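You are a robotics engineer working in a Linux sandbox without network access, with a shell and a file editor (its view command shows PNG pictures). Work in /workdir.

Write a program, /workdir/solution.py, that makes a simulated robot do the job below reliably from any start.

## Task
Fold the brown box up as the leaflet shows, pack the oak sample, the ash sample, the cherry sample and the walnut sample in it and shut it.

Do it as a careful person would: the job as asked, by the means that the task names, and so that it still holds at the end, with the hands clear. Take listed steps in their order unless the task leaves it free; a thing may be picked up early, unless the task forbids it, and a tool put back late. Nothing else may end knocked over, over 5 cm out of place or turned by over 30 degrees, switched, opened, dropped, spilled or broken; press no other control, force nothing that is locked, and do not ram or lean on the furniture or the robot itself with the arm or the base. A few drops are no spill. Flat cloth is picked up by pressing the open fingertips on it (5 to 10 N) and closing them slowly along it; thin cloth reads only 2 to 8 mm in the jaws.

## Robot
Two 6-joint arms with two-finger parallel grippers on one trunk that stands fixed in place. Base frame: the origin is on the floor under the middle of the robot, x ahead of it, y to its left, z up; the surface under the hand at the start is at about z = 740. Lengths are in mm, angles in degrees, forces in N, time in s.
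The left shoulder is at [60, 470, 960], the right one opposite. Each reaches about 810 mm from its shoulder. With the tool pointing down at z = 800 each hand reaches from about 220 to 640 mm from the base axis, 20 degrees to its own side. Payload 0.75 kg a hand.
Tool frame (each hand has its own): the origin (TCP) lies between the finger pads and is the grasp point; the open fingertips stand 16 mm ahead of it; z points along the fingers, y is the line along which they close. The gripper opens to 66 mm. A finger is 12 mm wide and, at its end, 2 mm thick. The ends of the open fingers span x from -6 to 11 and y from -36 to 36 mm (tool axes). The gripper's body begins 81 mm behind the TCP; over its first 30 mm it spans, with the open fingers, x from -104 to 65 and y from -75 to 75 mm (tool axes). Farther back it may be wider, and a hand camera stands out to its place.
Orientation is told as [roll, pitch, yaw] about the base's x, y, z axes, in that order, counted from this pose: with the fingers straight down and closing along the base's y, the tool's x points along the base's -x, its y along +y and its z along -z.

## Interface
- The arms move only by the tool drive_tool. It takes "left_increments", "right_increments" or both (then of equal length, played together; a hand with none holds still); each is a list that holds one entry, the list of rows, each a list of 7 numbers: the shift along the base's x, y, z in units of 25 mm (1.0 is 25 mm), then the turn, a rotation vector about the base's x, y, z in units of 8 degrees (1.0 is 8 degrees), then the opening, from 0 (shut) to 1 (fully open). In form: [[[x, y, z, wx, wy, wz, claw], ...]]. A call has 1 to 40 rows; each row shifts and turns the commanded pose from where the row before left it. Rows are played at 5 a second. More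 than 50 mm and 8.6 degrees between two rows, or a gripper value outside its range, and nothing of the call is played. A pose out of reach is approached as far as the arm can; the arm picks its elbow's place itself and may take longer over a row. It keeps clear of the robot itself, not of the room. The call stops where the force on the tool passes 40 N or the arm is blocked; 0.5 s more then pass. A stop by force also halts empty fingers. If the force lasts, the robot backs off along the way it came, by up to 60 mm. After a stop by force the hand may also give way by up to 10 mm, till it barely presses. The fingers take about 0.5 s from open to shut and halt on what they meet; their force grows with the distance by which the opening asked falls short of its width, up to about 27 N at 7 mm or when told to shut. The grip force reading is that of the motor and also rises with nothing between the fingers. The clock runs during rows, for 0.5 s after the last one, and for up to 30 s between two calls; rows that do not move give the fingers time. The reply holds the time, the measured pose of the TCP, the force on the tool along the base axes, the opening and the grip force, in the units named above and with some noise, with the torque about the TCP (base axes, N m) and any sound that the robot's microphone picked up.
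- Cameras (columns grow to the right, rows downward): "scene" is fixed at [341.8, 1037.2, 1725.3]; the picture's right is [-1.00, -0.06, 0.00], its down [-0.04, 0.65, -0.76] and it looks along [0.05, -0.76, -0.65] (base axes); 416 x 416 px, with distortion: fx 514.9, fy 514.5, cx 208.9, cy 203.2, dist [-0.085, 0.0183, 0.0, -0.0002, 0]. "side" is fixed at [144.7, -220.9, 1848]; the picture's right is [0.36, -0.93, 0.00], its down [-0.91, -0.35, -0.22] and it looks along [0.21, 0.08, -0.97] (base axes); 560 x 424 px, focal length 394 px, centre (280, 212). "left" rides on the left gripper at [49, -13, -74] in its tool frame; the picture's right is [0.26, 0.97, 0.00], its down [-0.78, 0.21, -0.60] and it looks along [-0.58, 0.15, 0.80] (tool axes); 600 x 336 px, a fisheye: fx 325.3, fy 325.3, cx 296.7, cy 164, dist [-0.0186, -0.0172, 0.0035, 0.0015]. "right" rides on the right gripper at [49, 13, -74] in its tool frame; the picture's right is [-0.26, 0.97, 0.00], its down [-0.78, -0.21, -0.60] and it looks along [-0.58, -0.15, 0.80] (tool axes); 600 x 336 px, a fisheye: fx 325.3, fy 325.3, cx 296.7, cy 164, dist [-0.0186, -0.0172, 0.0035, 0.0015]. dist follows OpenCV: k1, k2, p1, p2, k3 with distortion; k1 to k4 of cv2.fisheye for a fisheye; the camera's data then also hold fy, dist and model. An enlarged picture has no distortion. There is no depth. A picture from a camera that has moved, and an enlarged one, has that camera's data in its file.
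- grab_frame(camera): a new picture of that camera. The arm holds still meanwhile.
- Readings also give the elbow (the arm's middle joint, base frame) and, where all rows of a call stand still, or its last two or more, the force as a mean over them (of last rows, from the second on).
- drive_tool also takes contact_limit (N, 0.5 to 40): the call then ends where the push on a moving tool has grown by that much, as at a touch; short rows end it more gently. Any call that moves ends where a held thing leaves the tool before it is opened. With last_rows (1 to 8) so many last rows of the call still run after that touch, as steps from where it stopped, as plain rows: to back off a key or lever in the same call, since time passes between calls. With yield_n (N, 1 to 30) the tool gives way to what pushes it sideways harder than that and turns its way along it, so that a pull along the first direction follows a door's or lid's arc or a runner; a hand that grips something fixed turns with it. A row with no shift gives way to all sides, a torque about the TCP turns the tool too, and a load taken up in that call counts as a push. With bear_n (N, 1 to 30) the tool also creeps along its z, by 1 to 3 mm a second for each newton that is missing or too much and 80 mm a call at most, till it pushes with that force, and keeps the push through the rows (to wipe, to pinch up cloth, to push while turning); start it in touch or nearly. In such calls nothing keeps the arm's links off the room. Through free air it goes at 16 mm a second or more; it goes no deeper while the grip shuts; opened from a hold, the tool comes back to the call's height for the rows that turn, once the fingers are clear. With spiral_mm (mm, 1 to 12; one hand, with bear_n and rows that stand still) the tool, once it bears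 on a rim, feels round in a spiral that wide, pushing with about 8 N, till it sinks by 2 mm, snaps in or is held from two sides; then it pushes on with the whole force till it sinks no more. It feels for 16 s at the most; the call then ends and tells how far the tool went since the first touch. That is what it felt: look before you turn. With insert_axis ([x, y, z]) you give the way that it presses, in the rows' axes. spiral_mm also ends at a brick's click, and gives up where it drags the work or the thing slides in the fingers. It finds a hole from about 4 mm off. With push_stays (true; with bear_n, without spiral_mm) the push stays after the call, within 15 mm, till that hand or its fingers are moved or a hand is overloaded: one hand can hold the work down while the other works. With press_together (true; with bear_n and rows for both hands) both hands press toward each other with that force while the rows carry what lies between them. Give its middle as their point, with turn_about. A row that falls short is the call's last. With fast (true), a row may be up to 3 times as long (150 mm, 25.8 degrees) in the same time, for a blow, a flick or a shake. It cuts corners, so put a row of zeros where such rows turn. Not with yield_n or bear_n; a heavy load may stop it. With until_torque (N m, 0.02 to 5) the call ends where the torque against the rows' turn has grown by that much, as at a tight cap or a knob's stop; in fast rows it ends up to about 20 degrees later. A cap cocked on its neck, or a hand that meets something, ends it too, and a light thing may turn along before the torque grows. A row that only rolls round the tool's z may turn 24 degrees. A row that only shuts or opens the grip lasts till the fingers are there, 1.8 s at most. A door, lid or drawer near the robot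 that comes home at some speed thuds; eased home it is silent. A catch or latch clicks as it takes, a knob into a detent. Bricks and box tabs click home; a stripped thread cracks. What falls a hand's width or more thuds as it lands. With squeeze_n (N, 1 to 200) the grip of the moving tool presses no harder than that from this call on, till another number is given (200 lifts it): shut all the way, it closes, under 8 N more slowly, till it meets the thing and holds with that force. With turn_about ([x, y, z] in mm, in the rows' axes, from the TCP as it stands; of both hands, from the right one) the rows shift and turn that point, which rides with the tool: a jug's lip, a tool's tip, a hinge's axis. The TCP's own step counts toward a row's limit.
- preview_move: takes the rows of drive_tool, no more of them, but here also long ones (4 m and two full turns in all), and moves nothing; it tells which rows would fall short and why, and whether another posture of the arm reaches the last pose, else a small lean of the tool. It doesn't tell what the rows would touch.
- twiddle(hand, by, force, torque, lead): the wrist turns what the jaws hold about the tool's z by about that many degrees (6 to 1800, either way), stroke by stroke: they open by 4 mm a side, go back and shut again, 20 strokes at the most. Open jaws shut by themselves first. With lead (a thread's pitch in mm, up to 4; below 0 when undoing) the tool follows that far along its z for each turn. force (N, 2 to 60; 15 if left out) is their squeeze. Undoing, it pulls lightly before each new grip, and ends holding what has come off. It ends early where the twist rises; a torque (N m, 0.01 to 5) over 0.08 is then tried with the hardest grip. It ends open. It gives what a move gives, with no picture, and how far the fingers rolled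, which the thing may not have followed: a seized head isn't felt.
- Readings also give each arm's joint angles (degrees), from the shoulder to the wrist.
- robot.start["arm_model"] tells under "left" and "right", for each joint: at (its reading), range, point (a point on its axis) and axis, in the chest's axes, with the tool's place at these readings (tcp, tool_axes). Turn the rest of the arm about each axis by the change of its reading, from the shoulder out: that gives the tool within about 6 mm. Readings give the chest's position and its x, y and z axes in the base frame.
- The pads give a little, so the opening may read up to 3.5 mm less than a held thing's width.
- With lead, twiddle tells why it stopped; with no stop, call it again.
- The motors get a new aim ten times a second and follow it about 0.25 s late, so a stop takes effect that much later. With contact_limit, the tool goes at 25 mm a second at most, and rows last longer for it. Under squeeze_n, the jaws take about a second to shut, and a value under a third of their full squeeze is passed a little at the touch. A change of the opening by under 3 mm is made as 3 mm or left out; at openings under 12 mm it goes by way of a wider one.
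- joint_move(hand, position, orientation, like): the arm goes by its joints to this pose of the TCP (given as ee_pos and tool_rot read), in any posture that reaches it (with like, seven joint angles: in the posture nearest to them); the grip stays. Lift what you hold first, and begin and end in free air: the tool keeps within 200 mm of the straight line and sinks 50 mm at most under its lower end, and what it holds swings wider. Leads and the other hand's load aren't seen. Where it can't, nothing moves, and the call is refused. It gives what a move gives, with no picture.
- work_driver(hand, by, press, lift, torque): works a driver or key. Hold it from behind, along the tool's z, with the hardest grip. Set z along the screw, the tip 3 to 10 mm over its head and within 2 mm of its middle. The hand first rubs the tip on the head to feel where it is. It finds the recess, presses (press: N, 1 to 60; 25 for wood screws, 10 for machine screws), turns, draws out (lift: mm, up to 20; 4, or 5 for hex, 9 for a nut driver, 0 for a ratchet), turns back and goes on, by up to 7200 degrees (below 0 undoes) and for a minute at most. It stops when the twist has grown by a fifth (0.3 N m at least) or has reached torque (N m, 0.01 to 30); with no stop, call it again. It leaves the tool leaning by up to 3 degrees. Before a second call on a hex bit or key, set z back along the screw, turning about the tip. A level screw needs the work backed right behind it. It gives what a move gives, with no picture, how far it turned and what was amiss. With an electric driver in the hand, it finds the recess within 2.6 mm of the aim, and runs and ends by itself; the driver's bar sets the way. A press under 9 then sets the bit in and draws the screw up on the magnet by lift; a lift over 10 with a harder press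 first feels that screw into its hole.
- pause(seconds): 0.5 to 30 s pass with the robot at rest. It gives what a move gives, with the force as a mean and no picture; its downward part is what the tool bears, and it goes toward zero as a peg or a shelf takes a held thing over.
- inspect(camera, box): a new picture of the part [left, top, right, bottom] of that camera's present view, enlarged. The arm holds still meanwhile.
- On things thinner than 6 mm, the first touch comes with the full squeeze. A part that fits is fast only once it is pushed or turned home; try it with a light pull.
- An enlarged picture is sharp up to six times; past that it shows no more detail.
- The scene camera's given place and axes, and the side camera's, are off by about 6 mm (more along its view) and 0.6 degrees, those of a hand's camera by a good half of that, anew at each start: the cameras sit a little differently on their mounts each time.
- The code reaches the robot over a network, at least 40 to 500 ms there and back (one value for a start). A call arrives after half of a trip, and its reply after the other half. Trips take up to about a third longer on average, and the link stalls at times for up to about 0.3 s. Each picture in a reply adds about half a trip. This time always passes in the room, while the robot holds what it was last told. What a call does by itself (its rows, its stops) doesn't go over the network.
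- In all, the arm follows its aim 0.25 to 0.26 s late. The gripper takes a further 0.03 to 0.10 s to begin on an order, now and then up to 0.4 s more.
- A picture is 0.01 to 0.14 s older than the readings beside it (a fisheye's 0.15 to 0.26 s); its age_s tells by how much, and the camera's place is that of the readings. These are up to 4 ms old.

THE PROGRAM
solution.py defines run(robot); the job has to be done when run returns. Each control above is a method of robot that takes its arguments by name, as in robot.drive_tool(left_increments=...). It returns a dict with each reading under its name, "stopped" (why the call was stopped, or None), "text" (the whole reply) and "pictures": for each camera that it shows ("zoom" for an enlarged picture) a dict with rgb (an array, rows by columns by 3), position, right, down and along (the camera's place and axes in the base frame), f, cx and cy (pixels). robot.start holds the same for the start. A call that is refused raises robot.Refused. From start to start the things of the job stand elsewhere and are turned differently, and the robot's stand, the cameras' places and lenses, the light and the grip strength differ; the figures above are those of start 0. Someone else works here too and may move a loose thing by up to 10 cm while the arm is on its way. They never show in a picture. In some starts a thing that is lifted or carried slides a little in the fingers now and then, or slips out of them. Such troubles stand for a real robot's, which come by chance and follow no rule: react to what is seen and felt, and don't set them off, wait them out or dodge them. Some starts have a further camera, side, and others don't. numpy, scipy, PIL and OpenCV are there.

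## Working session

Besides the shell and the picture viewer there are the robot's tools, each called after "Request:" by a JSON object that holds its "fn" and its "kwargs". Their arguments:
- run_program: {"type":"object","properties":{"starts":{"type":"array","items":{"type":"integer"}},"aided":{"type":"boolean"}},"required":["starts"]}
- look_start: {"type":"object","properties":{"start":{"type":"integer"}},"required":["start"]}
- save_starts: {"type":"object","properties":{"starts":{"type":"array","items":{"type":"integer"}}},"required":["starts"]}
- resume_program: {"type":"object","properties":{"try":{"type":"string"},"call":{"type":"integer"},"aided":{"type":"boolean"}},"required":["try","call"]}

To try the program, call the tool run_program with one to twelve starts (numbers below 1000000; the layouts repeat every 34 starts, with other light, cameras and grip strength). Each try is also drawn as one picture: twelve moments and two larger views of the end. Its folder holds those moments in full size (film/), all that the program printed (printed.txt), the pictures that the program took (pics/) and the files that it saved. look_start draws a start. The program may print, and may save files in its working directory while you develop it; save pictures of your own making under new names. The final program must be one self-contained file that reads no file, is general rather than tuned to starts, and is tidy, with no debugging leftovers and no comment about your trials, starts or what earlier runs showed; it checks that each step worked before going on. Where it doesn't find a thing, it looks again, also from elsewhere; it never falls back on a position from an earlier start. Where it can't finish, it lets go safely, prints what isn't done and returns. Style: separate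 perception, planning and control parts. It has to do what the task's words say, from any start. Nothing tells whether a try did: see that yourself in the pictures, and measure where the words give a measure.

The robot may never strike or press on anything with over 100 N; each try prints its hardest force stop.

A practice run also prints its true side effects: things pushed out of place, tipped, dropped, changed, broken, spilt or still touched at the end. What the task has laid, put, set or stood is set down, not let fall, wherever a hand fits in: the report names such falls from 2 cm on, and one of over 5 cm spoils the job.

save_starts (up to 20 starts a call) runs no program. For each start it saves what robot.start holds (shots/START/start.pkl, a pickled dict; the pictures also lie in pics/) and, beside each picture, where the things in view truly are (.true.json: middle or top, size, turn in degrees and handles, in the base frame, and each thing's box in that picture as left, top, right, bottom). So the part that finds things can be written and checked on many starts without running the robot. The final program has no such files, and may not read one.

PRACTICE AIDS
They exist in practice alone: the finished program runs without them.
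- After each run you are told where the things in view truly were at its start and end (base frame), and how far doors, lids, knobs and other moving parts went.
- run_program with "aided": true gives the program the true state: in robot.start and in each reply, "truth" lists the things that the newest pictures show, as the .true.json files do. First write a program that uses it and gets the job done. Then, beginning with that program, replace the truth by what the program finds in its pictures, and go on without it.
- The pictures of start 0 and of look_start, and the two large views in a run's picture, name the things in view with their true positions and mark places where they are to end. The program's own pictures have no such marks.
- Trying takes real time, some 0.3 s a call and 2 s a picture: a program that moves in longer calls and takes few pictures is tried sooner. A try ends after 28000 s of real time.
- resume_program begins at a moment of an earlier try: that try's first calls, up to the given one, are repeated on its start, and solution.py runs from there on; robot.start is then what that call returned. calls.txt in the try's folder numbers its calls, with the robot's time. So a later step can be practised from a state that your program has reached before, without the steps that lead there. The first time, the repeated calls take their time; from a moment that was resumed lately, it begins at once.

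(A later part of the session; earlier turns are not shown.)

Request:
{"fn": "run_program", "kwargs": {"starts": [849552,27630,710787,659552,303902,537428,673208,919196,71548,77733,604517,964001]}}

```text
start 849552: the program ran to its end; ended at 1004 s after 442 calls; force stops 0; side effects: none; picture: runs/094_start849552/film.png
truly, at the start (base frame, mm): brown box middle [392.0, 13.0, 741.0], turned 17.0 degrees; oak sample middle [385.0, 514.0, 750.0], turned 37.0 degrees; brown box inside top [392.0, 15.0, 743.0], turned 17.0 degrees; ash sample middle [534.0, -277.0, 750.0], turned -180.0 degrees; cherry sample middle [556.0, 391.0, 750.0], turned -18.0 degrees; walnut sample middle [650.0, -356.0, 750.0], turned -76.0 degrees; brown box lid middle [326.0, 232.0, 741.0], turned to 0.0 degrees (shut 90.0, open 0.0); brown box right lid wing middle [423.0, 264.0, 741.0], turned to 0.0 degrees (shut 90.0, open 0.0); brown box back wall middle [359.0, 125.0, 741.0], turned to -0.0 degrees (shut 90.0, open 0.0); brown box left front ear middle [320.0, -131.0, 741.0], turned to -0.0 degrees (shut 90.0, open 0.0); brown box lid flap middle [295.0, 334.0, 741.0], turned to 0.0 degrees (shut 90.0, open 0.0); brown box left lid wing middle [228.0, 206.0, 741.0], turned to 0.0 degrees (shut 90.0, open 0.0); brown box left side middle [286.0, -19.0, 741.0], turned to 0.0 degrees (shut 90.0, open 0.0); brown box right back ear middle [466.0, 157.0, 741.0], turned to 0.0 degrees (shut 90.0, open 0.0); brown box left back ear middle [252.0, 92.0, 741.0], turned to 0.0 degrees (shut 90.0, open 0.0); brown box front wall middle [426.0, -98.0, 741.0], turned to -0.0 degrees (shut 90.0, open 0.0)
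truly, at the end (base frame, mm): brown box middle [408.0, -64.0, 741.0], turned 2.0 degrees; oak sample middle [438.0, -15.0, 753.0], turned -88.0 degrees; brown box inside top [408.0, -62.0, 743.0], turned 2.0 degrees; ash sample middle [441.0, -97.0, 753.0], turned -88.0 degrees; cherry sample middle [377.0, -17.0, 753.0], turned -87.0 degrees; walnut sample middle [379.0, -98.0, 753.0], turned -88.0 degrees; brown box wall top middle [412.0, -153.0, 792.0], turned to 88.9 degrees (shut 90.0, open 0.0); brown box lid flap middle [411.0, -144.0, 768.0], turned to 86.4 degrees (shut 90.0, open 0.0); brown box front wall middle [412.0, -156.0, 767.0], turned to 89.4 degrees (shut 90.0, open 0.0); brown box inner wall middle [411.0, -149.0, 767.0], turned to 90.3 degrees (shut 90.0, open 0.0); brown box lid middle [408.0, -57.0, 790.0], turned to 93.3 degrees (shut 90.0, open 0.0); brown box right lid wing middle [486.0, -57.0, 771.0], turned to 101.8 degrees (shut 90.0, open 0.0); brown box left lid wing middle [330.0, -63.0, 771.0], turned to 101.6 degrees (shut 90.0, open 0.0); brown box right side middle [495.0, -61.0, 767.0], turned to 89.4 degrees (shut 90.0, open 0.0); brown box left side middle [321.0, -68.0, 767.0], turned to 89.4 degrees (shut 90.0, open 0.0); brown box back wall middle [404.0, 28.0, 767.0], turned to 87.6 degrees (shut 90.0, open 0.0)
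truly, parts that move: brown box lid turns from 90 (shut) to 0 (open) degrees: 0 at the start, -2.7 to 93.3 on the way, 93.3 at the end; brown box right lid wing turns from 90 (shut) to 0 (open) degrees: 0 at the start, 0 to 172 on the way, 101.8 at the end; brown box back wall turns from 90 (shut) to 0 (open) degrees: -0 at the start, -0.2 to 90.5 on the way, 87.6 at the end; brown box left front ear turns from 90 (shut) to 0 (open) degrees: -0 at the start, -31.7 to 141.2 on the way, 89.6 at the end; brown box lid flap turns from 90 (shut) to 0 (open) degrees: 0 at the start, 0 to 107 on the way, 86.4 at the end; brown box left lid wing turns from 90 (shut) to 0 (open) degrees: 0 at the start, 0 to 172 on the way, 101.6 at the end; brown box left side turns from 90 (shut) to 0 (open) degrees: 0 at the start, 0 to 147.7 on the way, 89.4 at the end; brown box right back ear turns from 90 (shut) to 0 (open) degrees: 0 at the start, -36.1 to 152.5 on the way, 89.4 at the end
The box is folded, packed and shut.

start 27630: the program ran to its end; ended at 955 s after 442 calls; force stops 0; side effects: none; picture: runs/094_start27630/film.png
truly, at the start (base frame, mm): brown box middle [371.0, -104.0, 741.0], turned 26.0 degrees; oak sample middle [509.0, 161.0, 750.0], turned 95.0 degrees; brown box inside top [370.0, -103.0, 743.0], turned 26.0 degrees; ash sample middle [315.0, -425.0, 750.0], turned 21.0 degrees; cherry sample middle [439.0, 236.0, 750.0], turned -94.0 degrees; walnut sample middle [412.0, -473.0, 750.0], turned 107.0 degrees; brown box left front ear middle [321.0, -259.0, 741.0], turned to -0.0 degrees (shut 90.0, open 0.0); brown box inner wall middle [446.0, -260.0, 741.0], turned to 0.0 degrees (shut 90.0, open 0.0); brown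 box wall top middle [434.0, -235.0, 741.0], turned to -0.0 degrees (shut 90.0, open 0.0); brown box front wall middle [421.0, -210.0, 741.0], turned to -0.0 degrees (shut 90.0, open 0.0); brown box back wall middle [320.0, 1.0, 741.0], turned to -0.0 degrees (shut 90.0, open 0.0); brown box left back ear middle [220.0, -48.0, 741.0], turned to 0.0 degrees (shut 90.0, open 0.0); brown box lid middle [272.0, 101.0, 741.0], turned to 0.0 degrees (shut 90.0, open 0.0); brown box left side middle [270.0, -153.0, 741.0], turned to 0.0 degrees (shut 90.0, open 0.0); brown box left lid wing middle [179.0, 60.0, 741.0], turned to 0.0 degrees (shut 90.0, open 0.0); brown box right back ear middle [421.0, 49.0, 741.0], turned to 0.0 degrees (shut 90.0, open 0.0)
truly, at the end (base frame, mm): brown box middle [399.0, -63.0, 741.0], turned 1.0 degrees; oak sample middle [429.0, -15.0, 753.0], turned 91.0 degrees; brown box inside top [399.0, -61.0, 743.0], turned 1.0 degrees; ash sample middle [432.0, -95.0, 753.0], turned -89.0 degrees; cherry sample middle [368.0, -15.0, 753.0], turned -89.0 degrees; walnut sample middle [370.0, -97.0, 753.0], turned -89.0 degrees; brown box wall top middle [401.0, -151.0, 791.0], turned to 91.8 degrees (shut 90.0, open 0.0); brown box lid flap middle [401.0, -143.0, 768.0], turned to 86.3 degrees (shut 90.0, open 0.0); brown box front wall middle [401.0, -154.0, 767.0], turned to 89.4 degrees (shut 90.0, open 0.0); brown box inner wall middle [401.0, -147.0, 767.0], turned to 87.4 degrees (shut 90.0, open 0.0); brown box lid middle [399.0, -55.0, 790.0], turned to 93.4 degrees (shut 90.0, open 0.0); brown box right lid wing middle [477.0, -57.0, 771.0], turned to 101.4 degrees (shut 90.0, open 0.0); brown box left lid wing middle [321.0, -60.0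, 771.0], turned to 101.3 degrees (shut 90.0, open 0.0); brown box right side middle [486.0, -61.0, 767.0], turned to 89.4 degrees (shut 90.0, open 0.0); brown box left side middle [313.0, -64.0, 767.0], turned to 89.5 degrees (shut 90.0, open 0.0); brown box back wall middle [398.0, 30.0, 767.0], turned to 87.6 degrees (shut 90.0, open 0.0)
truly, parts that move: brown box left front ear turns from 90 (shut) to 0 (open) degrees: -0 at the start, -36.1 to 140.5 on the way, 89.6 at the end; brown box inner wall turns from 90 (shut) to 0 (open) degrees: 0 at the start, -1.5 to 112.2 on the way, 87.4 at the end; brown box wall top turns from 90 (shut) to 0 (open) degrees: -0 at the start, -0 to 113.8 on the way, 91.8 at the end; brown box front wall turns from 90 (shut) to 0 (open) degrees: -0 at the start, -0.2 to 90.5 on the way, 89.4 at the end; brown box back wall turns from 90 (shut) to 0 (open) degrees: -0 at the start, -0.2 to 90.5 on the way, 87.6 at the end; brown box left back ear turns from 90 (shut) to 0 (open) degrees: 0 at the start, -36 to 151.8 on the way, 89.4 at the end; brown box lid turns from 90 (shut) to 0 (open) degrees: 0 at the start, -2.5 to 93.4 on the way, 93.4 at the end; brown box left side turns from 90 (shut) to 0 (open) degrees: 0 at the start, 0 to 148.7 on the way, 89.5 at the end
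The box is folded, packed and shut.

start 710787: the program ran to its end; ended at 1039 s after 455 calls; force stops 0; side effects: none; picture: runs/094_start710787/film.png
truly, at the start (base frame, mm): brown box middle [338.0, -18.0, 741.0], turned 167.0 degrees; oak sample middle [486.0, 413.0, 750.0], turned 109.0 degrees; brown box inside top [337.0, -19.0, 743.0], turned 167.0 degrees; ash sample middle [461.0, -334.0, 750.0], turned -145.0 degrees; cherry sample middle [246.0, 212.0, 750.0], turned 1.0 degrees; walnut sample middle [447.0, -457.0, 750.0], turned 121.0 degrees; brown box front wall middle [363.0, 96.0, 741.0], turned to -0.0 degrees (shut 90.0, open 0.0); brown box wall top middle [370.0, 124.0, 741.0], turned to -0.0 degrees (shut 90.0, open 0.0); brown box inner wall middle [376.0, 151.0, 741.0], turned to 0.0 degrees (shut 90.0, open 0.0); brown box right front ear middle [255.0, 122.0, 741.0], turned to -0.0 degrees (shut 90.0, open 0.0); brown box left front ear middle [472.0, 72.0, 741.0], turned to -0.0 degrees (shut 90.0, open 0.0); brown box right side middle [229.0, 7.0, 741.0], turned to 0.0 degrees (shut 90.0, open 0.0); brown box left side middle [447.0, -42.0, 741.0], turned to 0.0 degrees (shut 90.0, open 0.0); brown box back wall middle [312.0, -132.0, 741.0], turned to -0.0 degrees (shut 90.0, open 0.0); brown box lid middle [287.0, -240.0, 741.0], turned to 0.0 degrees (shut 90.0, open 0.0); brown box left back ear middle [421.0, -156.0, 741.0], turned to 0.0 degrees (shut 90.0, open 0.0)
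truly, at the end (base frame, mm): brown box middle [397.0, 68.0, 741.0], turned 179.0 degrees; brown box wall top middle [399.0, 156.0, 792.0], turned to 85.7 degrees (shut 90.0, open 0.0); brown box lid flap middle [399.0, 148.0, 771.0], turned to 87.3 degrees (shut 90.0, open 0.0); brown box inner wall middle [399.0, 152.0, 767.0], turned to 93.5 degrees (shut 90.0, open 0.0); brown box front wall middle [399.0, 160.0, 767.0], turned to 89.4 degrees (shut 90.0, open 0.0); brown box lid middle [397.0, 61.0, 791.0], turned to 92.4 degrees (shut 90.0, open 0.0); brown box right lid wing middle [318.0, 66.0, 772.0], turned to 101.0 degrees (shut 90.0, open 0.0); brown box left lid wing middle [475.0, 62.0, 772.0], turned to 101.8 degrees (shut 90.0, open 0.0); brown box right side middle [310.0, 70.0, 767.0], turned to 89.3 degrees (shut 90.0, open 0.0); brown box left side middle [484.0, 66.0, 767.0], turned to 89.3 degrees (shut 90.0, open 0.0); brown box back wall middle [395.0, -25.0, 767.0], turned to 87.6 degrees (shut 90.0, open 0.0); leaflet middle [725.0, -31.0, 873.0], turned -98.0 degrees
truly, parts that move: brown box front wall turns from 90 (shut) to 0 (open) degrees: -0 at the start, -0.2 to 90.5 on the way, 89.4 at the end; brown box wall top turns from 90 (shut) to 0 (open) degrees: -0 at the start, -0 to 113.6 on the way, 85.7 at the end; brown box inner wall turns from 90 (shut) to 0 (open) degrees: 0 at the start, -1.5 to 111.3 on the way, 93.5 at the end; brown box right front ear turns from 90 (shut) to 0 (open) degrees: -0 at the start, -29 to 139.1 on the way, 89.6 at the end; brown box left front ear turns from 90 (shut) to 0 (open) degrees: -0 at the start, -37 to 153.5 on the way, 89.6 at the end; brown box right side turns from 90 (shut) to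 0 (open) degrees: 0 at the start, 0 to 147.1 on the way, 89.3 at the end; brown box left side turns from 90 (shut) to 0 (open) degrees: 0 at the start, 0 to 149 on the way, 89.3 at the end; brown box back wall turns from 90 (shut) to 0 (open) degrees: -0 at the start, -0.5 to 90.5 on the way, 87.6 at the end
The box is folded, packed and shut.

start 659552: the program ran to its end; ended at 985 s after 435 calls; force stops 0; side effects: none; picture: runs/094_start659552/film.png
truly, at the start (base frame, mm): brown box middle [353.0, -13.0, 741.0], turned 13.0 degrees; oak sample middle [230.0, 417.0, 750.0], turned -60.0 degrees; brown box inside top [352.0, -12.0, 743.0], turned 13.0 degrees; ash sample middle [317.0, -298.0, 750.0], turned 31.0 degrees; cherry sample middle [536.0, 398.0, 750.0], turned 47.0 degrees; walnut sample middle [416.0, -437.0, 750.0], turned 121.0 degrees; brown box inner wall middle [391.0, -182.0, 741.0], turned to 0.0 degrees (shut 90.0, open 0.0); brown box wall top middle [385.0, -155.0, 741.0], turned to -0.0 degrees (shut 90.0, open 0.0); brown box front wall middle [379.0, -127.0, 741.0], turned to -0.0 degrees (shut 90.0, open 0.0); brown box right lid wing middle [400.0, 235.0, 741.0], turned to 0.0 degrees (shut 90.0, open 0.0); brown box lid middle [302.0, 209.0, 741.0], turned to 0.0 degrees (shut 90.0, open 0.0); brown box left front ear middle [270.0, -153.0, 741.0], turned to -0.0 degrees (shut 90.0, open 0.0); brown box right back ear middle [436.0, 125.0, 741.0], turned to 0.0 degrees (shut 90.0, open 0.0); brown box back wall middle [327.0, 100.0, 741.0], turned to -0.0 degrees (shut 90.0, open 0.0); brown box right front ear middle [488.0, -103.0, 741.0], turned to -0.0 degrees (shut 90.0, open 0.0); brown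 box lid flap middle [278.0, 313.0, 741.0], turned to 0.0 degrees (shut 90.0, open 0.0)
truly, at the end (base frame, mm): brown box middle [400.0, -62.0, 741.0], turned 3.0 degrees; oak sample middle [427.0, -10.0, 753.0], turned -87.0 degrees; brown box inside top [400.0, -61.0, 743.0], turned 3.0 degrees; ash sample middle [432.0, -93.0, 753.0], turned 93.0 degrees; cherry sample middle [365.0, -13.0, 753.0], turned -87.0 degrees; walnut sample middle [369.0, -94.0, 753.0], turned -87.0 degrees; brown box wall top middle [404.0, -151.0, 792.0], turned to 89.9 degrees (shut 90.0, open 0.0); brown box lid flap middle [404.0, -142.0, 770.0], turned to 86.9 degrees (shut 90.0, open 0.0); brown box front wall middle [405.0, -154.0, 767.0], turned to 89.4 degrees (shut 90.0, open 0.0); brown box inner wall middle [404.0, -147.0, 767.0], turned to 89.3 degrees (shut 90.0, open 0.0); brown box lid middle [399.0, -55.0, 791.0], turned to 92.8 degrees (shut 90.0, open 0.0); brown box right lid wing middle [478.0, -54.0, 772.0], turned to 101.4 degrees (shut 90.0, open 0.0); brown box left lid wing middle [321.0, -63.0, 772.0], turned to 100.7 degrees (shut 90.0, open 0.0); brown box right side middle [486.0, -58.0, 767.0], turned to 89.8 degrees (shut 90.0, open 0.0); brown box left side middle [313.0, -67.0, 767.0], turned to 89.3 degrees (shut 90.0, open 0.0); brown box back wall middle [395.0, 30.0, 767.0], turned to 87.5 degrees (shut 90.0, open 0.0)
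truly, parts that move: brown box inner wall turns from 90 (shut) to 0 (open) degrees: 0 at the start, -1.5 to 111.2 on the way, 89.3 at the end; brown box wall top turns from 90 (shut) to 0 (open) degrees: -0 at the start, -0 to 110.4 on the way, 89.9 at the end; brown box front wall turns from 90 (shut) to 0 (open) degrees: -0 at the start, -0.2 to 90.5 on the way, 89.4 at the end; brown box right lid wing turns from 90 (shut) to 0 (open) degrees: 0 at the start, 0 to 172 on the way, 101.4 at the end; brown box lid turns from 90 (shut) to 0 (open) degrees: 0 at the start, -2.5 to 92.8 on the way, 92.8 at the end; brown box left front ear turns from 90 (shut) to 0 (open) degrees: -0 at the start, -22.5 to 139.4 on the way, 89.6 at the end; brown box right back ear turns from 90 (shut) to 0 (open) degrees: 0 at the start, -65.6 to 149.8 on the way, 89.4 at the end; brown box back wall turns from 90 (shut) to 0 (open) degrees: -0 at the start, -0.3 to 90.5 on the way, 87.5 at the end
The box is folded, packed and shut.

start 303902: the program ran to its end; ended at 909 s after 438 calls; force stops 0; side effects: none; picture: runs/094_start303902/film.png
truly, at the start (base frame, mm): brown box middle [390.0, -76.0, 741.0], turned 33.0 degrees; oak sample middle [450.0, 372.0, 750.0], turned -30.0 degrees; brown box inside top [389.0, -75.0, 743.0], turned 33.0 degrees; ash sample middle [406.0, -419.0, 750.0], turned -89.0 degrees; cherry sample middle [628.0, 273.0, 750.0], turned 168.0 degrees; walnut sample middle [540.0, -530.0, 750.0], turned 91.0 degrees; brown box right lid wing middle [352.0, 174.0, 741.0], turned to 0.0 degrees (shut 90.0, open 0.0); brown box right back ear middle [422.0, 82.0, 741.0], turned to 0.0 degrees (shut 90.0, open 0.0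); brown box left front ear middle [359.0, -235.0, 741.0], turned to -0.0 degrees (shut 90.0, open 0.0); brown box lid middle [268.0, 116.0, 741.0], turned to -0.0 degrees (shut 90.0, open 0.0); brown box back wall middle [328.0, 22.0, 741.0], turned to -0.0 degrees (shut 90.0, open 0.0); brown box left side middle [296.0, -136.0, 741.0], turned to 0.0 degrees (shut 90.0, open 0.0); brown box front wall middle [453.0, -175.0, 741.0], turned to -0.0 degrees (shut 90.0, open 0.0); brown box wall top middle [468.0, -199.0, 741.0], turned to -0.0 degrees (shut 90.0, open 0.0); brown box inner wall middle [483.0, -222.0, 741.0], turned to -0.0 degrees (shut 90.0, open 0.0); brown box right side middle [485.0, -16.0, 741.0], turned to -0.0 degrees (shut 90.0, open 0.0)
truly, at the end (base frame, mm): brown box middle [399.0, -69.0, 741.0], turned 0.0 degrees; oak sample middle [431.0, -21.0, 753.0], turned -90.0 degrees; brown box inside top [399.0, -68.0, 743.0], turned 0.0 degrees; ash sample middle [429.0, -104.0, 753.0], turned -90.0 degrees; cherry sample middle [366.0, -21.0, 753.0], turned 90.0 degrees; walnut sample middle [367.0, -100.0, 753.0], turned -90.0 degrees; brown box wall top middle [399.0, -158.0, 792.0], turned to 89.7 degrees (shut 90.0, open 0.0); brown box lid flap middle [399.0, -150.0, 771.0], turned to 87.1 degrees (shut 90.0, open 0.0); brown box front wall middle [399.0, -161.0, 767.0], turned to 89.4 degrees (shut 90.0, open 0.0); brown box inner wall middle [399.0, -154.0, 767.0], turned to 89.5 degrees (shut 90.0, open 0.0); brown box lid middle [399.0, -62.0, 791.0], turned to 92.5 degrees (shut 90.0, open 0.0); brown box left lid wing middle [320.0, -66.0, 772.0], turned to 101.1 degrees (shut 90.0, open 0.0); brown box right lid wing middle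 [477.0, -66.0, 772.0], turned to 101.5 degrees (shut 90.0, open 0.0); brown box left side middle [312.0, -70.0, 767.0], turned to 89.3 degrees (shut 90.0, open 0.0); brown box right side middle [485.0, -69.0, 767.0], turned to 89.7 degrees (shut 90.0, open 0.0); brown box back wall middle [398.0, 23.0, 767.0], turned to 87.5 degrees (shut 90.0, open 0.0)
truly, parts that move: brown box right lid wing turns from 90 (shut) to 0 (open) degrees: 0 at the start, 0 to 172 on the way, 101.5 at the end; brown box right back ear turns from 90 (shut) to 0 (open) degrees: 0 at the start, -65.6 to 154.3 on the way, 89.4 at the end; brown box left front ear turns from 90 (shut) to 0 (open) degrees: -0 at the start, -27.4 to 140.3 on the way, 89.6 at the end; brown box lid turns from 90 (shut) to 0 (open) degrees: -0 at the start, -2.6 to 92.5 on the way, 92.5 at the end; brown box back wall turns from 90 (shut) to 0 (open) degrees: -0 at the start, -0.2 to 90.5 on the way, 87.5 at the end; brown box left side turns from 90 (shut) to 0 (open) degrees: 0 at the start, 0 to 146.1 on the way, 89.3 at the end; brown box front wall turns from 90 (shut) to 0 (open) degrees: -0 at the start, -0.2 to 90.5 on the way, 89.4 at the end; brown box wall top turns from 90 (shut) to 0 (open) degrees: -0 at the start, -0 to 109.7 on the way, 89.7 at the end
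The box is folded, packed and shut.

start 537428: the program ran to its end; ended at 984 s after 467 calls; force stops 0; side effects: none; picture: runs/094_start537428/film.png
truly, at the start (base frame, mm): brown box middle [278.0, -26.0, 741.0], turned 21.0 degrees; oak sample middle [391.0, 287.0, 750.0], turned 174.0 degrees; brown box inside top [278.0, -24.0, 743.0], turned 21.0 degrees; ash sample middle [391.0, -287.0, 750.0], turned 38.0 degrees; cherry sample middle [391.0, 395.0, 750.0], turned -99.0 degrees; walnut sample middle [509.0, -309.0, 750.0], turned -69.0 degrees; brown box front wall middle [320.0, -135.0, 741.0], turned to -0.0 degrees (shut 90.0, open 0.0); brown box wall top middle [330.0, -162.0, 741.0], turned to -0.0 degrees (shut 90.0, open 0.0); brown box inner wall middle [340.0, -188.0, 741.0], turned to -0.0 degrees (shut 90.0, open 0.0); brown box right back ear middle [342.0, 122.0, 741.0], turned to 0.0 degrees (shut 90.0, open 0.0); brown box right front ear middle [424.0, -96.0, 741.0], turned to -0.0 degrees (shut 90.0, open 0.0); brown box left front ear middle [216.0, -175.0, 741.0], turned to -0.0 degrees (shut 90.0, open 0.0); brown box right lid wing middle [292.0, 227.0, 741.0], turned to 0.0 degrees (shut 90.0, open 0.0); brown box back wall middle [237.0, 83.0, 741.0], turned to -0.0 degrees (shut 90.0, open 0.0); brown box right side middle [383.0, 14.0, 741.0], turned to 0.0 degrees (shut 90.0, open 0.0); brown box lid middle [198.0, 188.0, 741.0], turned to -0.0 degrees (shut 90.0, open 0.0)
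truly, at the end (base frame, mm): brown box middle [405.0, -65.0, 741.0], turned 0.0 degrees; oak sample middle [435.0, -14.0, 753.0], turned 90.0 degrees; brown box inside top [405.0, -64.0, 743.0], turned 0.0 degrees; ash sample middle [437.0, -99.0, 753.0], turned 90.0 degrees; cherry sample middle [374.0, -15.0, 753.0], turned 90.0 degrees; walnut sample middle [375.0, -95.0, 753.0], turned 90.0 degrees; brown box wall top middle [405.0, -154.0, 791.0], turned to 92.6 degrees (shut 90.0, open 0.0); brown box lid flap middle [405.0, -145.0, 768.0], turned to 86.5 degrees (shut 90.0, open 0.0); brown box front wall middle [405.0, -157.0, 767.0], turned to 89.4 degrees (shut 90.0, open 0.0); brown box inner wall middle [405.0, -150.0, 767.0], turned to 86.6 degrees (shut 90.0, open 0.0); brown box lid middle [405.0, -58.0, 790.0], turned to 93.3 degrees (shut 90.0, open 0.0); brown box right lid wing middle [483.0, -61.0, 771.0], turned to 101.7 degrees (shut 90.0, open 0.0); brown box left lid wing middle [327.0, -61.0, 771.0], turned to 101.2 degrees (shut 90.0, open 0.0); brown box right side middle [492.0, -65.0, 767.0], turned to 89.5 degrees (shut 90.0, open 0.0); brown box left side middle [318.0, -65.0, 767.0], turned to 89.5 degrees (shut 90.0, open 0.0); brown box back wall middle [405.0, 27.0, 767.0], turned to 87.6 degrees (shut 90.0, open 0.0)
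truly, parts that move: brown box front wall turns from 90 (shut) to 0 (open) degrees: -0 at the start, -0.2 to 90.5 on the way, 89.4 at the end; brown box wall top turns from 90 (shut) to 0 (open) degrees: -0 at the start, -0 to 111.1 on the way, 92.6 at the end; brown box inner wall turns from 90 (shut) to 0 (open) degrees: -0 at the start, -1.5 to 111 on the way, 86.6 at the end; brown box right back ear turns from 90 (shut) to 0 (open) degrees: 0 at the start, -28.8 to 153.1 on the way, 89.4 at the end; brown box right front ear turns from 90 (shut) to 0 (open) degrees: -0 at the start, -28.9 to 151 on the way, 89.6 at the end; brown box left front ear turns from 90 (shut) to 0 (open) degrees: -0 at the start, -27.9 to 141.2 on the way, 89.6 at the end; brown box right lid wing turns from 90 (shut) to 0 (open) degrees: 0 at the start, -0.1 to 172 on the way, 101.7 at the end; brown box back wall turns from 90 (shut) to 0 (open) degrees: -0 at the start, -0.2 to 90.5 on the way, 87.6 at the end
The box is folded, packed and shut.

start 673208: the program ran to its end; ended at 598 s after 282 calls; force stops 1, the hardest at 40 N; side effects: none; picture: runs/094_start673208/film.png
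truly, at the start (base frame, mm): brown box middle [433.0, -95.0, 741.0], turned 4.0 degrees; oak sample middle [307.0, 380.0, 750.0], turned 78.0 degrees; brown box inside top [433.0, -93.0, 743.0], turned 4.0 degrees; ash sample middle [304.0, -338.0, 750.0], turned -121.0 degrees; cherry sample middle [506.0, 308.0, 750.0], turned -62.0 degrees; walnut sample middle [547.0, -351.0, 750.0], turned 16.0 degrees; brown box left lid wing middle [317.0, 130.0, 741.0], turned to 0.0 degrees (shut 90.0, open 0.0); brown box left back ear middle [314.0, 14.0, 741.0], turned to 0.0 degrees (shut 90.0, open 0.0); brown box front wall middle [441.0, -211.0, 741.0], turned to -0.0 degrees (shut 90.0, open 0.0); brown box lid middle [418.0, 133.0, 741.0], turned to 0.0 degrees (shut 90.0, open 0.0); brown box wall top middle [443.0, -239.0, 741.0], turned to -0.0 degrees (shut 90.0, open 0.0); brown box back wall middle [426.0, 22.0, 741.0], turned to -0.0 degrees (shut 90.0, open 0.0); brown box left front ear middle [330.0, -219.0, 741.0], turned to -0.0 degrees (shut 90.0, open 0.0); brown box inner wall middle [445.0, -267.0, 741.0], turned to 0.0 degrees (shut 90.0, open 0.0); brown box left side middle [322.0, -102.0, 741.0], turned to 0.0 degrees (shut 90.0, open 0.0); brown box right front ear middle [552.0, -204.0, 741.0], turned to -0.0 degrees (shut 90.0, open 0.0)
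truly, at the end (base frame, mm): brown box middle [387.0, -63.0, 741.0], turned 1.0 degrees; oak sample middle [307.0, 380.0, 750.0], turned 78.0 degrees; brown box inside top [387.0, -62.0, 743.0], turned 1.0 degrees; ash sample middle [304.0, -338.0, 750.0], turned -121.0 degrees; cherry sample middle [516.0, 336.0, 750.0], turned -17.0 degrees; walnut sample middle [547.0, -351.0, 750.0], turned 16.0 degrees; brown box lid flap middle [382.0, 272.0, 742.0], turned to 0.4 degrees (shut 90.0, open 0.0); brown box wall top middle [389.0, -186.0, 784.0], turned to 41.7 degrees (shut 90.0, open 0.0); brown box inner wall middle [388.0, -161.0, 793.0], turned to 74.0 degrees (shut 90.0, open 0.0); brown box front wall middle [389.0, -171.0, 761.0], turned to 51.9 degrees (shut 90.0, open 0.0); brown box lid middle [383.0, 165.0, 742.0], turned to -0.0 degrees (shut 90.0, open 0.0); brown box right front ear middle [448.0, -153.0, 769.0], turned to 84.6 degrees (shut 90.0, open 0.0); brown box left front ear middle [329.0, -156.0, 769.0], turned to 84.0 degrees (shut 90.0, open 0.0); brown box right lid wing middle [485.0, 170.0, 742.0], turned to 0.1 degrees (shut 90.0, open 0.0); brown box left lid wing middle [282.0, 167.0, 742.0], turned to 0.2 degrees (shut 90.0, open 0.0); brown box right side middle [475.0, -62.0, 767.0], turned to 85.6 degrees (shut 90.0, open 0.0)
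truly, parts that move: brown box left lid wing turns from 90 (shut) to 0 (open) degrees: 0 at the start, 0 to 0.3 on the way, 0.2 at the end; brown box left back ear turns from 90 (shut) to 0 (open) degrees: 0 at the start, -24.1 to 0.2 on the way, -8.8 at the end; brown box front wall turns from 90 (shut) to 0 (open) degrees: -0 at the start, -0.2 to 90.5 on the way, 51.9 at the end; brown box lid turns from 90 (shut) to 0 (open) degrees: 0 at the start, -0.4 to 0 on the way, -0 at the end; brown box wall top turns from 90 (shut) to 0 (open) degrees: -0 at the start, -0 to 104.8 on the way, 41.7 at the end; brown box back wall turns from 90 (shut) to 0 (open) degrees: -0 at the start, -0 to 6.1 on the way, 0 at the end; brown box left front ear turns from 90 (shut) to 0 (open) degrees: -0 at the start, -24.2 to 141.6 on the way, 84 at the end; brown box inner wall turns from 90 (shut) to 0 (open) degrees: 0 at the start, -1.5 to 128.6 on the way, 74 at the end
While rolling the front wall over: stopped in row 5 (right hand): the force on the tool passed its limit at 40 N (the readings are from after the stop); the commanded pose is now the measured one.
While rolling the front wall over: the front stays at only 50 degrees.
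While rolling the front wall over: the front stays at only 50 degrees.
Not done: rolling the front wall over, locking its tabs, folding the far back ear, folding the near back ear, raising the back wall, packing the oak sample, packing the ash sample, packing the cherry sample, packing the walnut sample, counting the samples, folding the far wing, folding the near wing, folding the flap, shutting the box, checking that its wings are in.

start 919196: the program ran to its end; ended at 988 s after 443 calls; force stops 0; side effects: none; picture: runs/094_start919196/film.png
truly, at the start (base frame, mm): brown box middle [366.0, -114.0, 741.0], turned -32.0 degrees; oak sample middle [450.0, 451.0, 750.0], turned 125.0 degrees; brown box inside top [367.0, -112.0, 743.0], turned -32.0 degrees; ash sample middle [393.0, -412.0, 750.0], turned -64.0 degrees; cherry sample middle [268.0, 170.0, 750.0], turned 12.0 degrees; walnut sample middle [649.0, -422.0, 750.0], turned 133.0 degrees; brown box front wall middle [305.0, -213.0, 741.0], turned to -0.0 degrees (shut 90.0, open 0.0); brown box right front ear middle [400.0, -272.0, 741.0], turned to -0.0 degrees (shut 90.0, open 0.0); brown box wall top middle [290.0, -238.0, 741.0], turned to -0.0 degrees (shut 90.0, open 0.0); brown box right side middle [461.0, -172.0, 741.0], turned to 0.0 degrees (shut 90.0, open 0.0); brown box inner wall middle [276.0, -261.0, 741.0], turned to 0.0 degrees (shut 90.0, open 0.0); brown box left back ear middle [332.0, 44.0, 741.0], turned to 0.0 degrees (shut 90.0, open 0.0); brown box left front ear middle [210.0, -156.0, 741.0], turned to -0.0 degrees (shut 90.0, open 0.0); brown box left side middle [271.0, -55.0, 741.0], turned to 0.0 degrees (shut 90.0, open 0.0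); brown box left lid wing middle [401.0, 137.0, 741.0], turned to 0.0 degrees (shut 90.0, open 0.0); brown box back wall middle [427.0, -14.0, 741.0], turned to -0.0 degrees (shut 90.0, open 0.0)
truly, at the end (base frame, mm): brown box middle [400.0, -67.0, 741.0], turned -1.0 degrees; oak sample middle [432.0, -20.0, 753.0], turned 89.0 degrees; brown box inside top [400.0, -65.0, 743.0], turned -1.0 degrees; ash sample middle [429.0, -101.0, 753.0], turned 88.0 degrees; cherry sample middle [372.0, -18.0, 753.0], turned -91.0 degrees; walnut sample middle [367.0, -98.0, 753.0], turned -92.0 degrees; brown box wall top middle [398.0, -156.0, 792.0], turned to 83.8 degrees (shut 90.0, open 0.0); brown box inner wall middle [399.0, -152.0, 768.0], turned to 95.3 degrees (shut 90.0, open 0.0); brown box front wall middle [398.0, -159.0, 767.0], turned to 89.5 degrees (shut 90.0, open 0.0); brown box lid flap middle [399.0, -147.0, 766.0], turned to 85.8 degrees (shut 90.0, open 0.0); brown box lid middle [400.0, -60.0, 789.0], turned to 94.0 degrees (shut 90.0, open 0.0); brown box left lid wing middle [322.0, -61.0, 770.0], turned to 101.7 degrees (shut 90.0, open 0.0); brown box right lid wing middle [478.0, -64.0, 770.0], turned to 102.1 degrees (shut 90.0, open 0.0); brown box left side middle [314.0, -65.0, 767.0], turned to 89.5 degrees (shut 90.0, open 0.0); brown box right side middle [487.0, -69.0, 767.0], turned to 89.9 degrees (shut 90.0, open 0.0); brown box back wall middle [402.0, 25.0, 767.0], turned to 87.6 degrees (shut 90.0, open 0.0)
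truly, parts that move: brown box front wall turns from 90 (shut) to 0 (open) degrees: -0 at the start, -0.2 to 90.5 on the way, 89.5 at the end; brown box right front ear turns from 90 (shut) to 0 (open) degrees: -0 at the start, -71.1 to 146.5 on the way, 89.6 at the end; brown box wall top turns from 90 (shut) to 0 (open) degrees: -0 at the start, -0 to 110.8 on the way, 83.8 at the end; brown box right side turns from 90 (shut) to 0 (open) degrees: 0 at the start, 0 to 158.7 on the way, 89.9 at the end; brown box inner wall turns from 90 (shut) to 0 (open) degrees: 0 at the start, -1.4 to 110.4 on the way, 95.3 at the end; brown box left back ear turns from 90 (shut) to 0 (open) degrees: 0 at the start, -22.8 to 153.2 on the way, 89.6 at the end; brown box left front ear turns from 90 (shut) to 0 (open) degrees: -0 at the start, -22.9 to 142.7 on the way, 89.6 at the end; brown box left side turns from 90 (shut) to 0 (open) degrees: 0 at the start, 0 to 144.5 on the way, 89.5 at the end
The box is folded, packed and shut.

start 71548: the program ran to its end; ended at 1030 s after 440 calls; force stops 0; side effects: none; picture: runs/094_start71548/film.png
truly, at the start (base frame, mm): brown box middle [450.0, -97.0, 741.0], turned 5.0 degrees; oak sample middle [505.0, 351.0, 750.0], turned 35.0 degrees; brown box inside top [450.0, -95.0, 743.0], turned 5.0 degrees; ash sample middle [458.0, -366.0, 750.0], turned -133.0 degrees; cherry sample middle [684.0, 271.0, 750.0], turned 161.0 degrees; walnut sample middle [675.0, -394.0, 750.0], turned 98.0 degrees; brown box wall top middle [464.0, -241.0, 741.0], turned to -0.0 degrees (shut 90.0, open 0.0); brown box inner wall middle [466.0, -269.0, 741.0], turned to 0.0 degrees (shut 90.0, open 0.0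); brown box front wall middle [461.0, -213.0, 741.0], turned to -0.0 degrees (shut 90.0, open 0.0); brown box left front ear middle [350.0, -224.0, 741.0], turned to -0.0 degrees (shut 90.0, open 0.0); brown box right front ear middle [572.0, -204.0, 741.0], turned to -0.0 degrees (shut 90.0, open 0.0); brown box left side middle [339.0, -107.0, 741.0], turned to 0.0 degrees (shut 90.0, open 0.0); brown box left lid wing middle [327.0, 124.0, 741.0], turned to 0.0 degrees (shut 90.0, open 0.0); brown box right side middle [561.0, -87.0, 741.0], turned to 0.0 degrees (shut 90.0, open 0.0); brown box lid middle [429.0, 130.0, 741.0], turned to 0.0 degrees (shut 90.0, open 0.0); brown box left back ear middle [328.0, 8.0, 741.0], turned to 0.0 degrees (shut 90.0, open 0.0)
truly, at the end (base frame, mm): brown box middle [406.0, -63.0, 741.0], turned 2.0 degrees; oak sample middle [437.0, -15.0, 753.0], turned -88.0 degrees; brown box inside top [406.0, -61.0, 743.0], turned 2.0 degrees; ash sample middle [437.0, -93.0, 753.0], turned -88.0 degrees; cherry sample middle [375.0, -18.0, 753.0], turned 91.0 degrees; walnut sample middle [375.0, -96.0, 753.0], turned -89.0 degrees; brown box wall top middle [409.0, -151.0, 792.0], turned to 89.0 degrees (shut 90.0, open 0.0); brown box lid flap middle [409.0, -143.0, 768.0], turned to 86.4 degrees (shut 90.0, open 0.0); brown box front wall middle [409.0, -154.0, 767.0], turned to 89.4 degrees (shut 90.0, open 0.0); brown box inner wall middle [409.0, -147.0, 767.0], turned to 90.2 degrees (shut 90.0, open 0.0); brown box lid middle [406.0, -56.0, 790.0], turned to 93.3 degrees (shut 90.0, open 0.0); brown box right lid wing middle [484.0, -56.0, 771.0], turned to 101.7 degrees (shut 90.0, open 0.0); brown box left lid wing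 middle [327.0, -61.0, 771.0], turned to 99.5 degrees (shut 90.0, open 0.0); brown box right side middle [493.0, -60.0, 767.0], turned to 89.4 degrees (shut 90.0, open 0.0); brown box left side middle [320.0, -65.0, 767.0], turned to 89.4 degrees (shut 90.0, open 0.0); brown box back wall middle [404.0, 30.0, 767.0], turned to 87.6 degrees (shut 90.0, open 0.0)
truly, parts that move: brown box wall top turns from 90 (shut) to 0 (open) degrees: -0 at the start, -0 to 111.6 on the way, 89 at the end; brown box inner wall turns from 90 (shut) to 0 (open) degrees: 0 at the start, -1.4 to 112.4 on the way, 90.2 at the end; brown box front wall turns from 90 (shut) to 0 (open) degrees: -0 at the start, -0.2 to 90.5 on the way, 89.4 at the end; brown box left front ear turns from 90 (shut) to 0 (open) degrees: -0 at the start, -27.9 to 138.3 on the way, 89.6 at the end; brown box right front ear turns from 90 (shut) to 0 (open) degrees: -0 at the start, -21.7 to 147.3 on the way, 89.6 at the end; brown box left side turns from 90 (shut) to 0 (open) degrees: 0 at the start, 0 to 146.6 on the way, 89.4 at the end; brown box left lid wing turns from 90 (shut) to 0 (open) degrees: 0 at the start, 0 to 168.4 on the way, 99.5 at the end; brown box right side turns from 90 (shut) to 0 (open) degrees: 0 at the start, 0 to 144.1 on the way, 89.4 at the end
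The box is folded, packed and shut.

start 77733: the program ran to its end; ended at 1094 s after 454 calls; force stops 0; side effects: none; picture: runs/094_start77733/film.png
truly, at the start (base frame, mm): brown box middle [366.0, -12.0, 741.0], turned -4.0 degrees; oak sample middle [249.0, 384.0, 750.0], turned 12.0 degrees; brown box inside top [366.0, -10.0, 743.0], turned -4.0 degrees; ash sample middle [355.0, -348.0, 750.0], turned 64.0 degrees; cherry sample middle [621.0, 335.0, 750.0], turned -127.0 degrees; walnut sample middle [545.0, -318.0, 750.0], turned -18.0 degrees; brown box back wall middle [375.0, 105.0, 741.0], turned to -0.0 degrees (shut 90.0, open 0.0); brown box left back ear middle [263.0, 113.0, 741.0], turned to 0.0 degrees (shut 90.0, open 0.0); brown box lid middle [383.0, 216.0, 741.0], turned to 0.0 degrees (shut 90.0, open 0.0); brown box left lid wing middle [282.0, 227.0, 741.0], turned to 0.0 degrees (shut 90.0, open 0.0); brown box wall top middle [355.0, -156.0, 741.0], turned to -0.0 degrees (shut 90.0, open 0.0); brown box front wall middle [357.0, -128.0, 741.0], turned to -0.0 degrees (shut 90.0, open 0.0); brown box inner wall middle [353.0, -184.0, 741.0], turned to 0.0 degrees (shut 90.0, open 0.0); brown box left front ear middle [246.0, -121.0, 741.0], turned to -0.0 degrees (shut 90.0, open 0.0); brown box left side middle [255.0, -3.0, 741.0], turned to 0.0 degrees (shut 90.0, open 0.0); brown box right back ear middle [486.0, 96.0, 741.0], turned to 0.0 degrees (shut 90.0, open 0.0)
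truly, at the end (base frame, mm): brown box middle [392.0, -61.0, 741.0], turned -3.0 degrees; oak sample middle [425.0, -12.0, 753.0], turned 87.0 degrees; brown box inside top [392.0, -59.0, 743.0], turned -3.0 degrees; ash sample middle [422.0, -96.0, 753.0], turned 88.0 degrees; cherry sample middle [363.0, -8.0, 753.0], turned 87.0 degrees; walnut sample middle [357.0, -93.0, 753.0], turned 87.0 degrees; brown box wall top middle [387.0, -149.0, 792.0], turned to 89.2 degrees (shut 90.0, open 0.0); brown box lid flap middle [388.0, -141.0, 768.0], turned to 86.4 degrees (shut 90.0, open 0.0); brown box front wall middle [387.0, -152.0, 767.0], turned to 89.4 degrees (shut 90.0, open 0.0); brown box inner wall middle [387.0, -145.0, 767.0], turned to 90.0 degrees (shut 90.0, open 0.0); brown box lid middle [392.0, -54.0, 790.0], turned to 93.4 degrees (shut 90.0, open 0.0); brown box right lid wing middle [470.0, -61.0, 771.0], turned to 102.2 degrees (shut 90.0, open 0.0); brown box left lid wing middle [314.0, -52.0, 771.0], turned to 101.5 degrees (shut 90.0, open 0.0); brown box right side middle [478.0, -65.0, 767.0], turned to 89.8 degrees (shut 90.0, open 0.0); brown box left side middle [305.0, -56.0, 767.0], turned to 89.4 degrees (shut 90.0, open 0.0); brown box back wall middle [397.0, 32.0, 767.0], turned to 87.6 degrees (shut 90.0, open 0.0)
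truly, parts that move: brown box back wall turns from 90 (shut) to 0 (open) degrees: -0 at the start, -0.2 to 90.5 on the way, 87.6 at the end; brown box left back ear turns from 90 (shut) to 0 (open) degrees: 0 at the start, -37.4 to 152.6 on the way, 89.5 at the end; brown box lid turns from 90 (shut) to 0 (open) degrees: 0 at the start, -2.6 to 93.4 on the way, 93.4 at the end; brown box left lid wing turns from 90 (shut) to 0 (open) degrees: 0 at the start, 0 to 171.7 on the way, 101.5 at the end; brown box wall top turns from 90 (shut) to 0 (open) degrees: -0 at the start, -0 to 111.9 on the way, 89.2 at the end; brown box front wall turns from 90 (shut) to 0 (open) degrees: -0 at the start, -0.2 to 90.5 on the way, 89.4 at the end; brown box inner wall turns from 90 (shut) to 0 (open) degrees: 0 at the start, -1.4 to 110.2 on the way, 90 at the end; brown box left front ear turns from 90 (shut) to 0 (open) degrees: -0 at the start, -37.4 to 137.5 on the way, 89.6 at the end
The box is folded, packed and shut.

start 604517: the program ran to its end; ended at 955 s after 452 calls; force stops 0; side effects: none; picture: runs/094_start604517/film.png
truly, at the start (base frame, mm): brown box middle [347.0, -118.0, 741.0], turned -34.0 degrees; oak sample middle [415.0, 281.0, 750.0], turned -150.0 degrees; brown box inside top [347.0, -117.0, 743.0], turned -34.0 degrees; ash sample middle [243.0, -440.0, 750.0], turned -127.0 degrees; cherry sample middle [438.0, 440.0, 750.0], turned 110.0 degrees; walnut sample middle [539.0, -360.0, 750.0], turned 47.0 degrees; brown box left lid wing middle [394.0, 130.0, 741.0], turned to 0.0 degrees (shut 90.0, open 0.0); brown box left back ear middle [320.0, 41.0, 741.0], turned to 0.0 degrees (shut 90.0, open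 0.0); brown box right front ear middle [372.0, -278.0, 741.0], turned to -0.0 degrees (shut 90.0, open 0.0); brown box lid middle [476.0, 70.0, 741.0], turned to 0.0 degrees (shut 90.0, open 0.0); brown box front wall middle [280.0, -215.0, 741.0], turned to -0.0 degrees (shut 90.0, open 0.0); brown box right side middle [439.0, -182.0, 741.0], turned to 0.0 degrees (shut 90.0, open 0.0); brown box back wall middle [413.0, -22.0, 741.0], turned to -0.0 degrees (shut 90.0, open 0.0); brown box wall top middle [264.0, -238.0, 741.0], turned to -0.0 degrees (shut 90.0, open 0.0); brown box inner wall middle [249.0, -261.0, 741.0], turned to 0.0 degrees (shut 90.0, open 0.0); brown box left side middle [254.0, -55.0, 741.0], turned to 0.0 degrees (shut 90.0, open 0.0)
truly, at the end (base frame, mm): brown box middle [400.0, -68.0, 741.0], turned -2.0 degrees; oak sample middle [434.0, -18.0, 753.0], turned 88.0 degrees; brown box inside top [400.0, -66.0, 743.0], turned -2.0 degrees; ash sample middle [430.0, -100.0, 753.0], turned -92.0 degrees; cherry sample middle [373.0, -19.0, 753.0], turned 88.0 degrees; walnut sample middle [369.0, -98.0, 753.0], turned 88.0 degrees; brown box wall top middle [397.0, -156.0, 792.0], turned to 90.0 degrees (shut 90.0, open 0.0); brown box lid flap middle [397.0, -148.0, 770.0], turned to 87.1 degrees (shut 90.0, open 0.0); brown box front wall middle [397.0, -159.0, 767.0], turned to 89.4 degrees (shut 90.0, open 0.0); brown box inner wall middle [397.0, -152.0, 767.0], turned to 89.2 degrees (shut 90.0, open 0.0); brown box lid middle [400.0, -61.0, 791.0], turned to 92.6 degrees (shut 90.0, open 0.0); brown box left lid wing middle [322.0, -61.0, 772.0], turned to 101.5 degrees (shut 90.0, open 0.0); brown box right lid wing middle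 [478.0, -66.0, 772.0], turned to 101.9 degrees (shut 90.0, open 0.0); brown box left side middle [313.0, -65.0, 767.0], turned to 89.3 degrees (shut 90.0, open 0.0); brown box right side middle [487.0, -70.0, 767.0], turned to 89.3 degrees (shut 90.0, open 0.0); brown box back wall middle [403.0, 25.0, 767.0], turned to 87.5 degrees (shut 90.0, open 0.0)
truly, parts that move: brown box left lid wing turns from 90 (shut) to 0 (open) degrees: 0 at the start, 0 to 172 on the way, 101.5 at the end; brown box left back ear turns from 90 (shut) to 0 (open) degrees: 0 at the start, -21.6 to 152.9 on the way, 89.4 at the end; brown box right front ear turns from 90 (shut) to 0 (open) degrees: -0 at the start, -21.3 to 147.4 on the way, 89.6 at the end; brown box lid turns from 90 (shut) to 0 (open) degrees: 0 at the start, -2.7 to 92.6 on the way, 92.6 at the end; brown box front wall turns from 90 (shut) to 0 (open) degrees: -0 at the start, -0.2 to 90.5 on the way, 89.4 at the end; brown box right side turns from 90 (shut) to 0 (open) degrees: 0 at the start, 0 to 143.9 on the way, 89.3 at the end; brown box back wall turns from 90 (shut) to 0 (open) degrees: -0 at the start, -0.2 to 90.5 on the way, 87.5 at the end; brown box wall top turns from 90 (shut) to 0 (open) degrees: -0 at the start, -0 to 111.4 on the way, 90 at the end
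The box is folded, packed and shut.

start 964001: the program ran to its end; ended at 933 s after 439 calls; force stops 0; side effects: none; picture: runs/094_start964001/film.png
truly, at the start (base frame, mm): brown box middle [364.0, -117.0, 741.0], turned 5.0 degrees; oak sample middle [235.0, 305.0, 750.0], turned 142.0 degrees; brown box inside top [364.0, -115.0, 743.0], turned 5.0 degrees; ash sample middle [291.0, -445.0, 750.0], turned 150.0 degrees; cherry sample middle [386.0, 360.0, 750.0], turned -78.0 degrees; walnut sample middle [497.0, -462.0, 750.0], turned -22.0 degrees; brown box back wall middle [353.0, -1.0, 741.0], turned to -0.0 degrees (shut 90.0, open 0.0); brown box lid middle [343.0, 110.0, 741.0], turned to 0.0 degrees (shut 90.0, open 0.0); brown box inner wall middle [380.0, -290.0, 741.0], turned to 0.0 degrees (shut 90.0, open 0.0); brown box wall top middle [377.0, -262.0, 741.0], turned to -0.0 degrees (shut 90.0, open 0.0); brown box right lid wing middle [444.0, 123.0, 741.0], turned to 0.0 degrees (shut 90.0, open 0.0); brown box right back ear middle [464.0, 9.0, 741.0], turned to 0.0 degrees (shut 90.0, open 0.0); brown box left lid wing middle [241.0, 104.0, 741.0], turned to 0.0 degrees (shut 90.0, open 0.0); brown box front wall middle [375.0, -233.0, 741.0], turned to -0.0 degrees (shut 90.0, open 0.0); brown box left back ear middle [242.0, -12.0, 741.0], turned to 0.0 degrees (shut 90.0, open 0.0); brown box left front ear middle [264.0, -244.0, 741.0], turned to -0.0 degrees (shut 90.0, open 0.0)
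truly, at the end (base frame, mm): brown box middle [397.0, -77.0, 741.0], turned 4.0 degrees; oak sample middle [424.0, -23.0, 753.0], turned 95.0 degrees; brown box inside top [397.0, -76.0, 743.0], turned 4.0 degrees; ash sample middle [428.0, -109.0, 753.0], turned 93.0 degrees; cherry sample middle [363.0, -27.0, 753.0], turned -86.0 degrees; walnut sample middle [366.0, -116.0, 753.0], turned 94.0 degrees; brown box wall top middle [404.0, -166.0, 792.0], turned to 89.1 degrees (shut 90.0, open 0.0); brown box lid flap middle [403.0, -157.0, 770.0], turned to 87.1 degrees (shut 90.0, open 0.0); brown box front wall middle [404.0, -169.0, 767.0], turned to 89.4 degrees (shut 90.0, open 0.0); brown box inner wall middle [403.0, -162.0, 767.0], turned to 90.0 degrees (shut 90.0, open 0.0); brown box lid middle [396.0, -70.0, 791.0], turned to 92.6 degrees (shut 90.0, open 0.0); brown box left lid wing middle [319.0, -80.0, 772.0], turned to 101.4 degrees (shut 90.0, open 0.0); brown box right lid wing middle [474.0, -67.0, 772.0], turned to 101.8 degrees (shut 90.0, open 0.0); brown box left side middle [310.0, -84.0, 767.0], turned to 89.4 degrees (shut 90.0, open 0.0); brown box right side middle [482.0, -71.0, 767.0], turned to 91.2 degrees (shut 90.0, open 0.0); brown box back wall middle [390.0, 15.0, 767.0], turned to 87.5 degrees (shut 90.0, open 0.0)
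truly, parts that move: brown box back wall turns from 90 (shut) to 0 (open) degrees: -0 at the start, -0.3 to 90.5 on the way, 87.5 at the end; brown box lid turns from 90 (shut) to 0 (open) degrees: 0 at the start, -2.7 to 92.6 on the way, 92.6 at the end; brown box inner wall turns from 90 (shut) to 0 (open) degrees: 0 at the start, -1.5 to 112.4 on the way, 90 at the end; brown box wall top turns from 90 (shut) to 0 (open) degrees: -0 at the start, -0 to 106.7 on the way, 89.1 at the end; brown box right lid wing turns from 90 (shut) to 0 (open) degrees: 0 at the start, 0 to 172 on the way, 101.8 at the end; brown box right back ear turns from 90 (shut) to 0 (open) degrees: 0 at the start, -26.4 to 172 on the way, 89.5 at the end; brown box left lid wing turns from 90 (shut) to 0 (open) degrees: 0 at the start, 0 to 172 on the way, 101.4 at the end; brown box front wall turns from 90 (shut) to 0 (open) degrees: -0 at the start, -0.2 to 90.5 on the way, 89.4 at the end
The box is folded, packed and shut.
```

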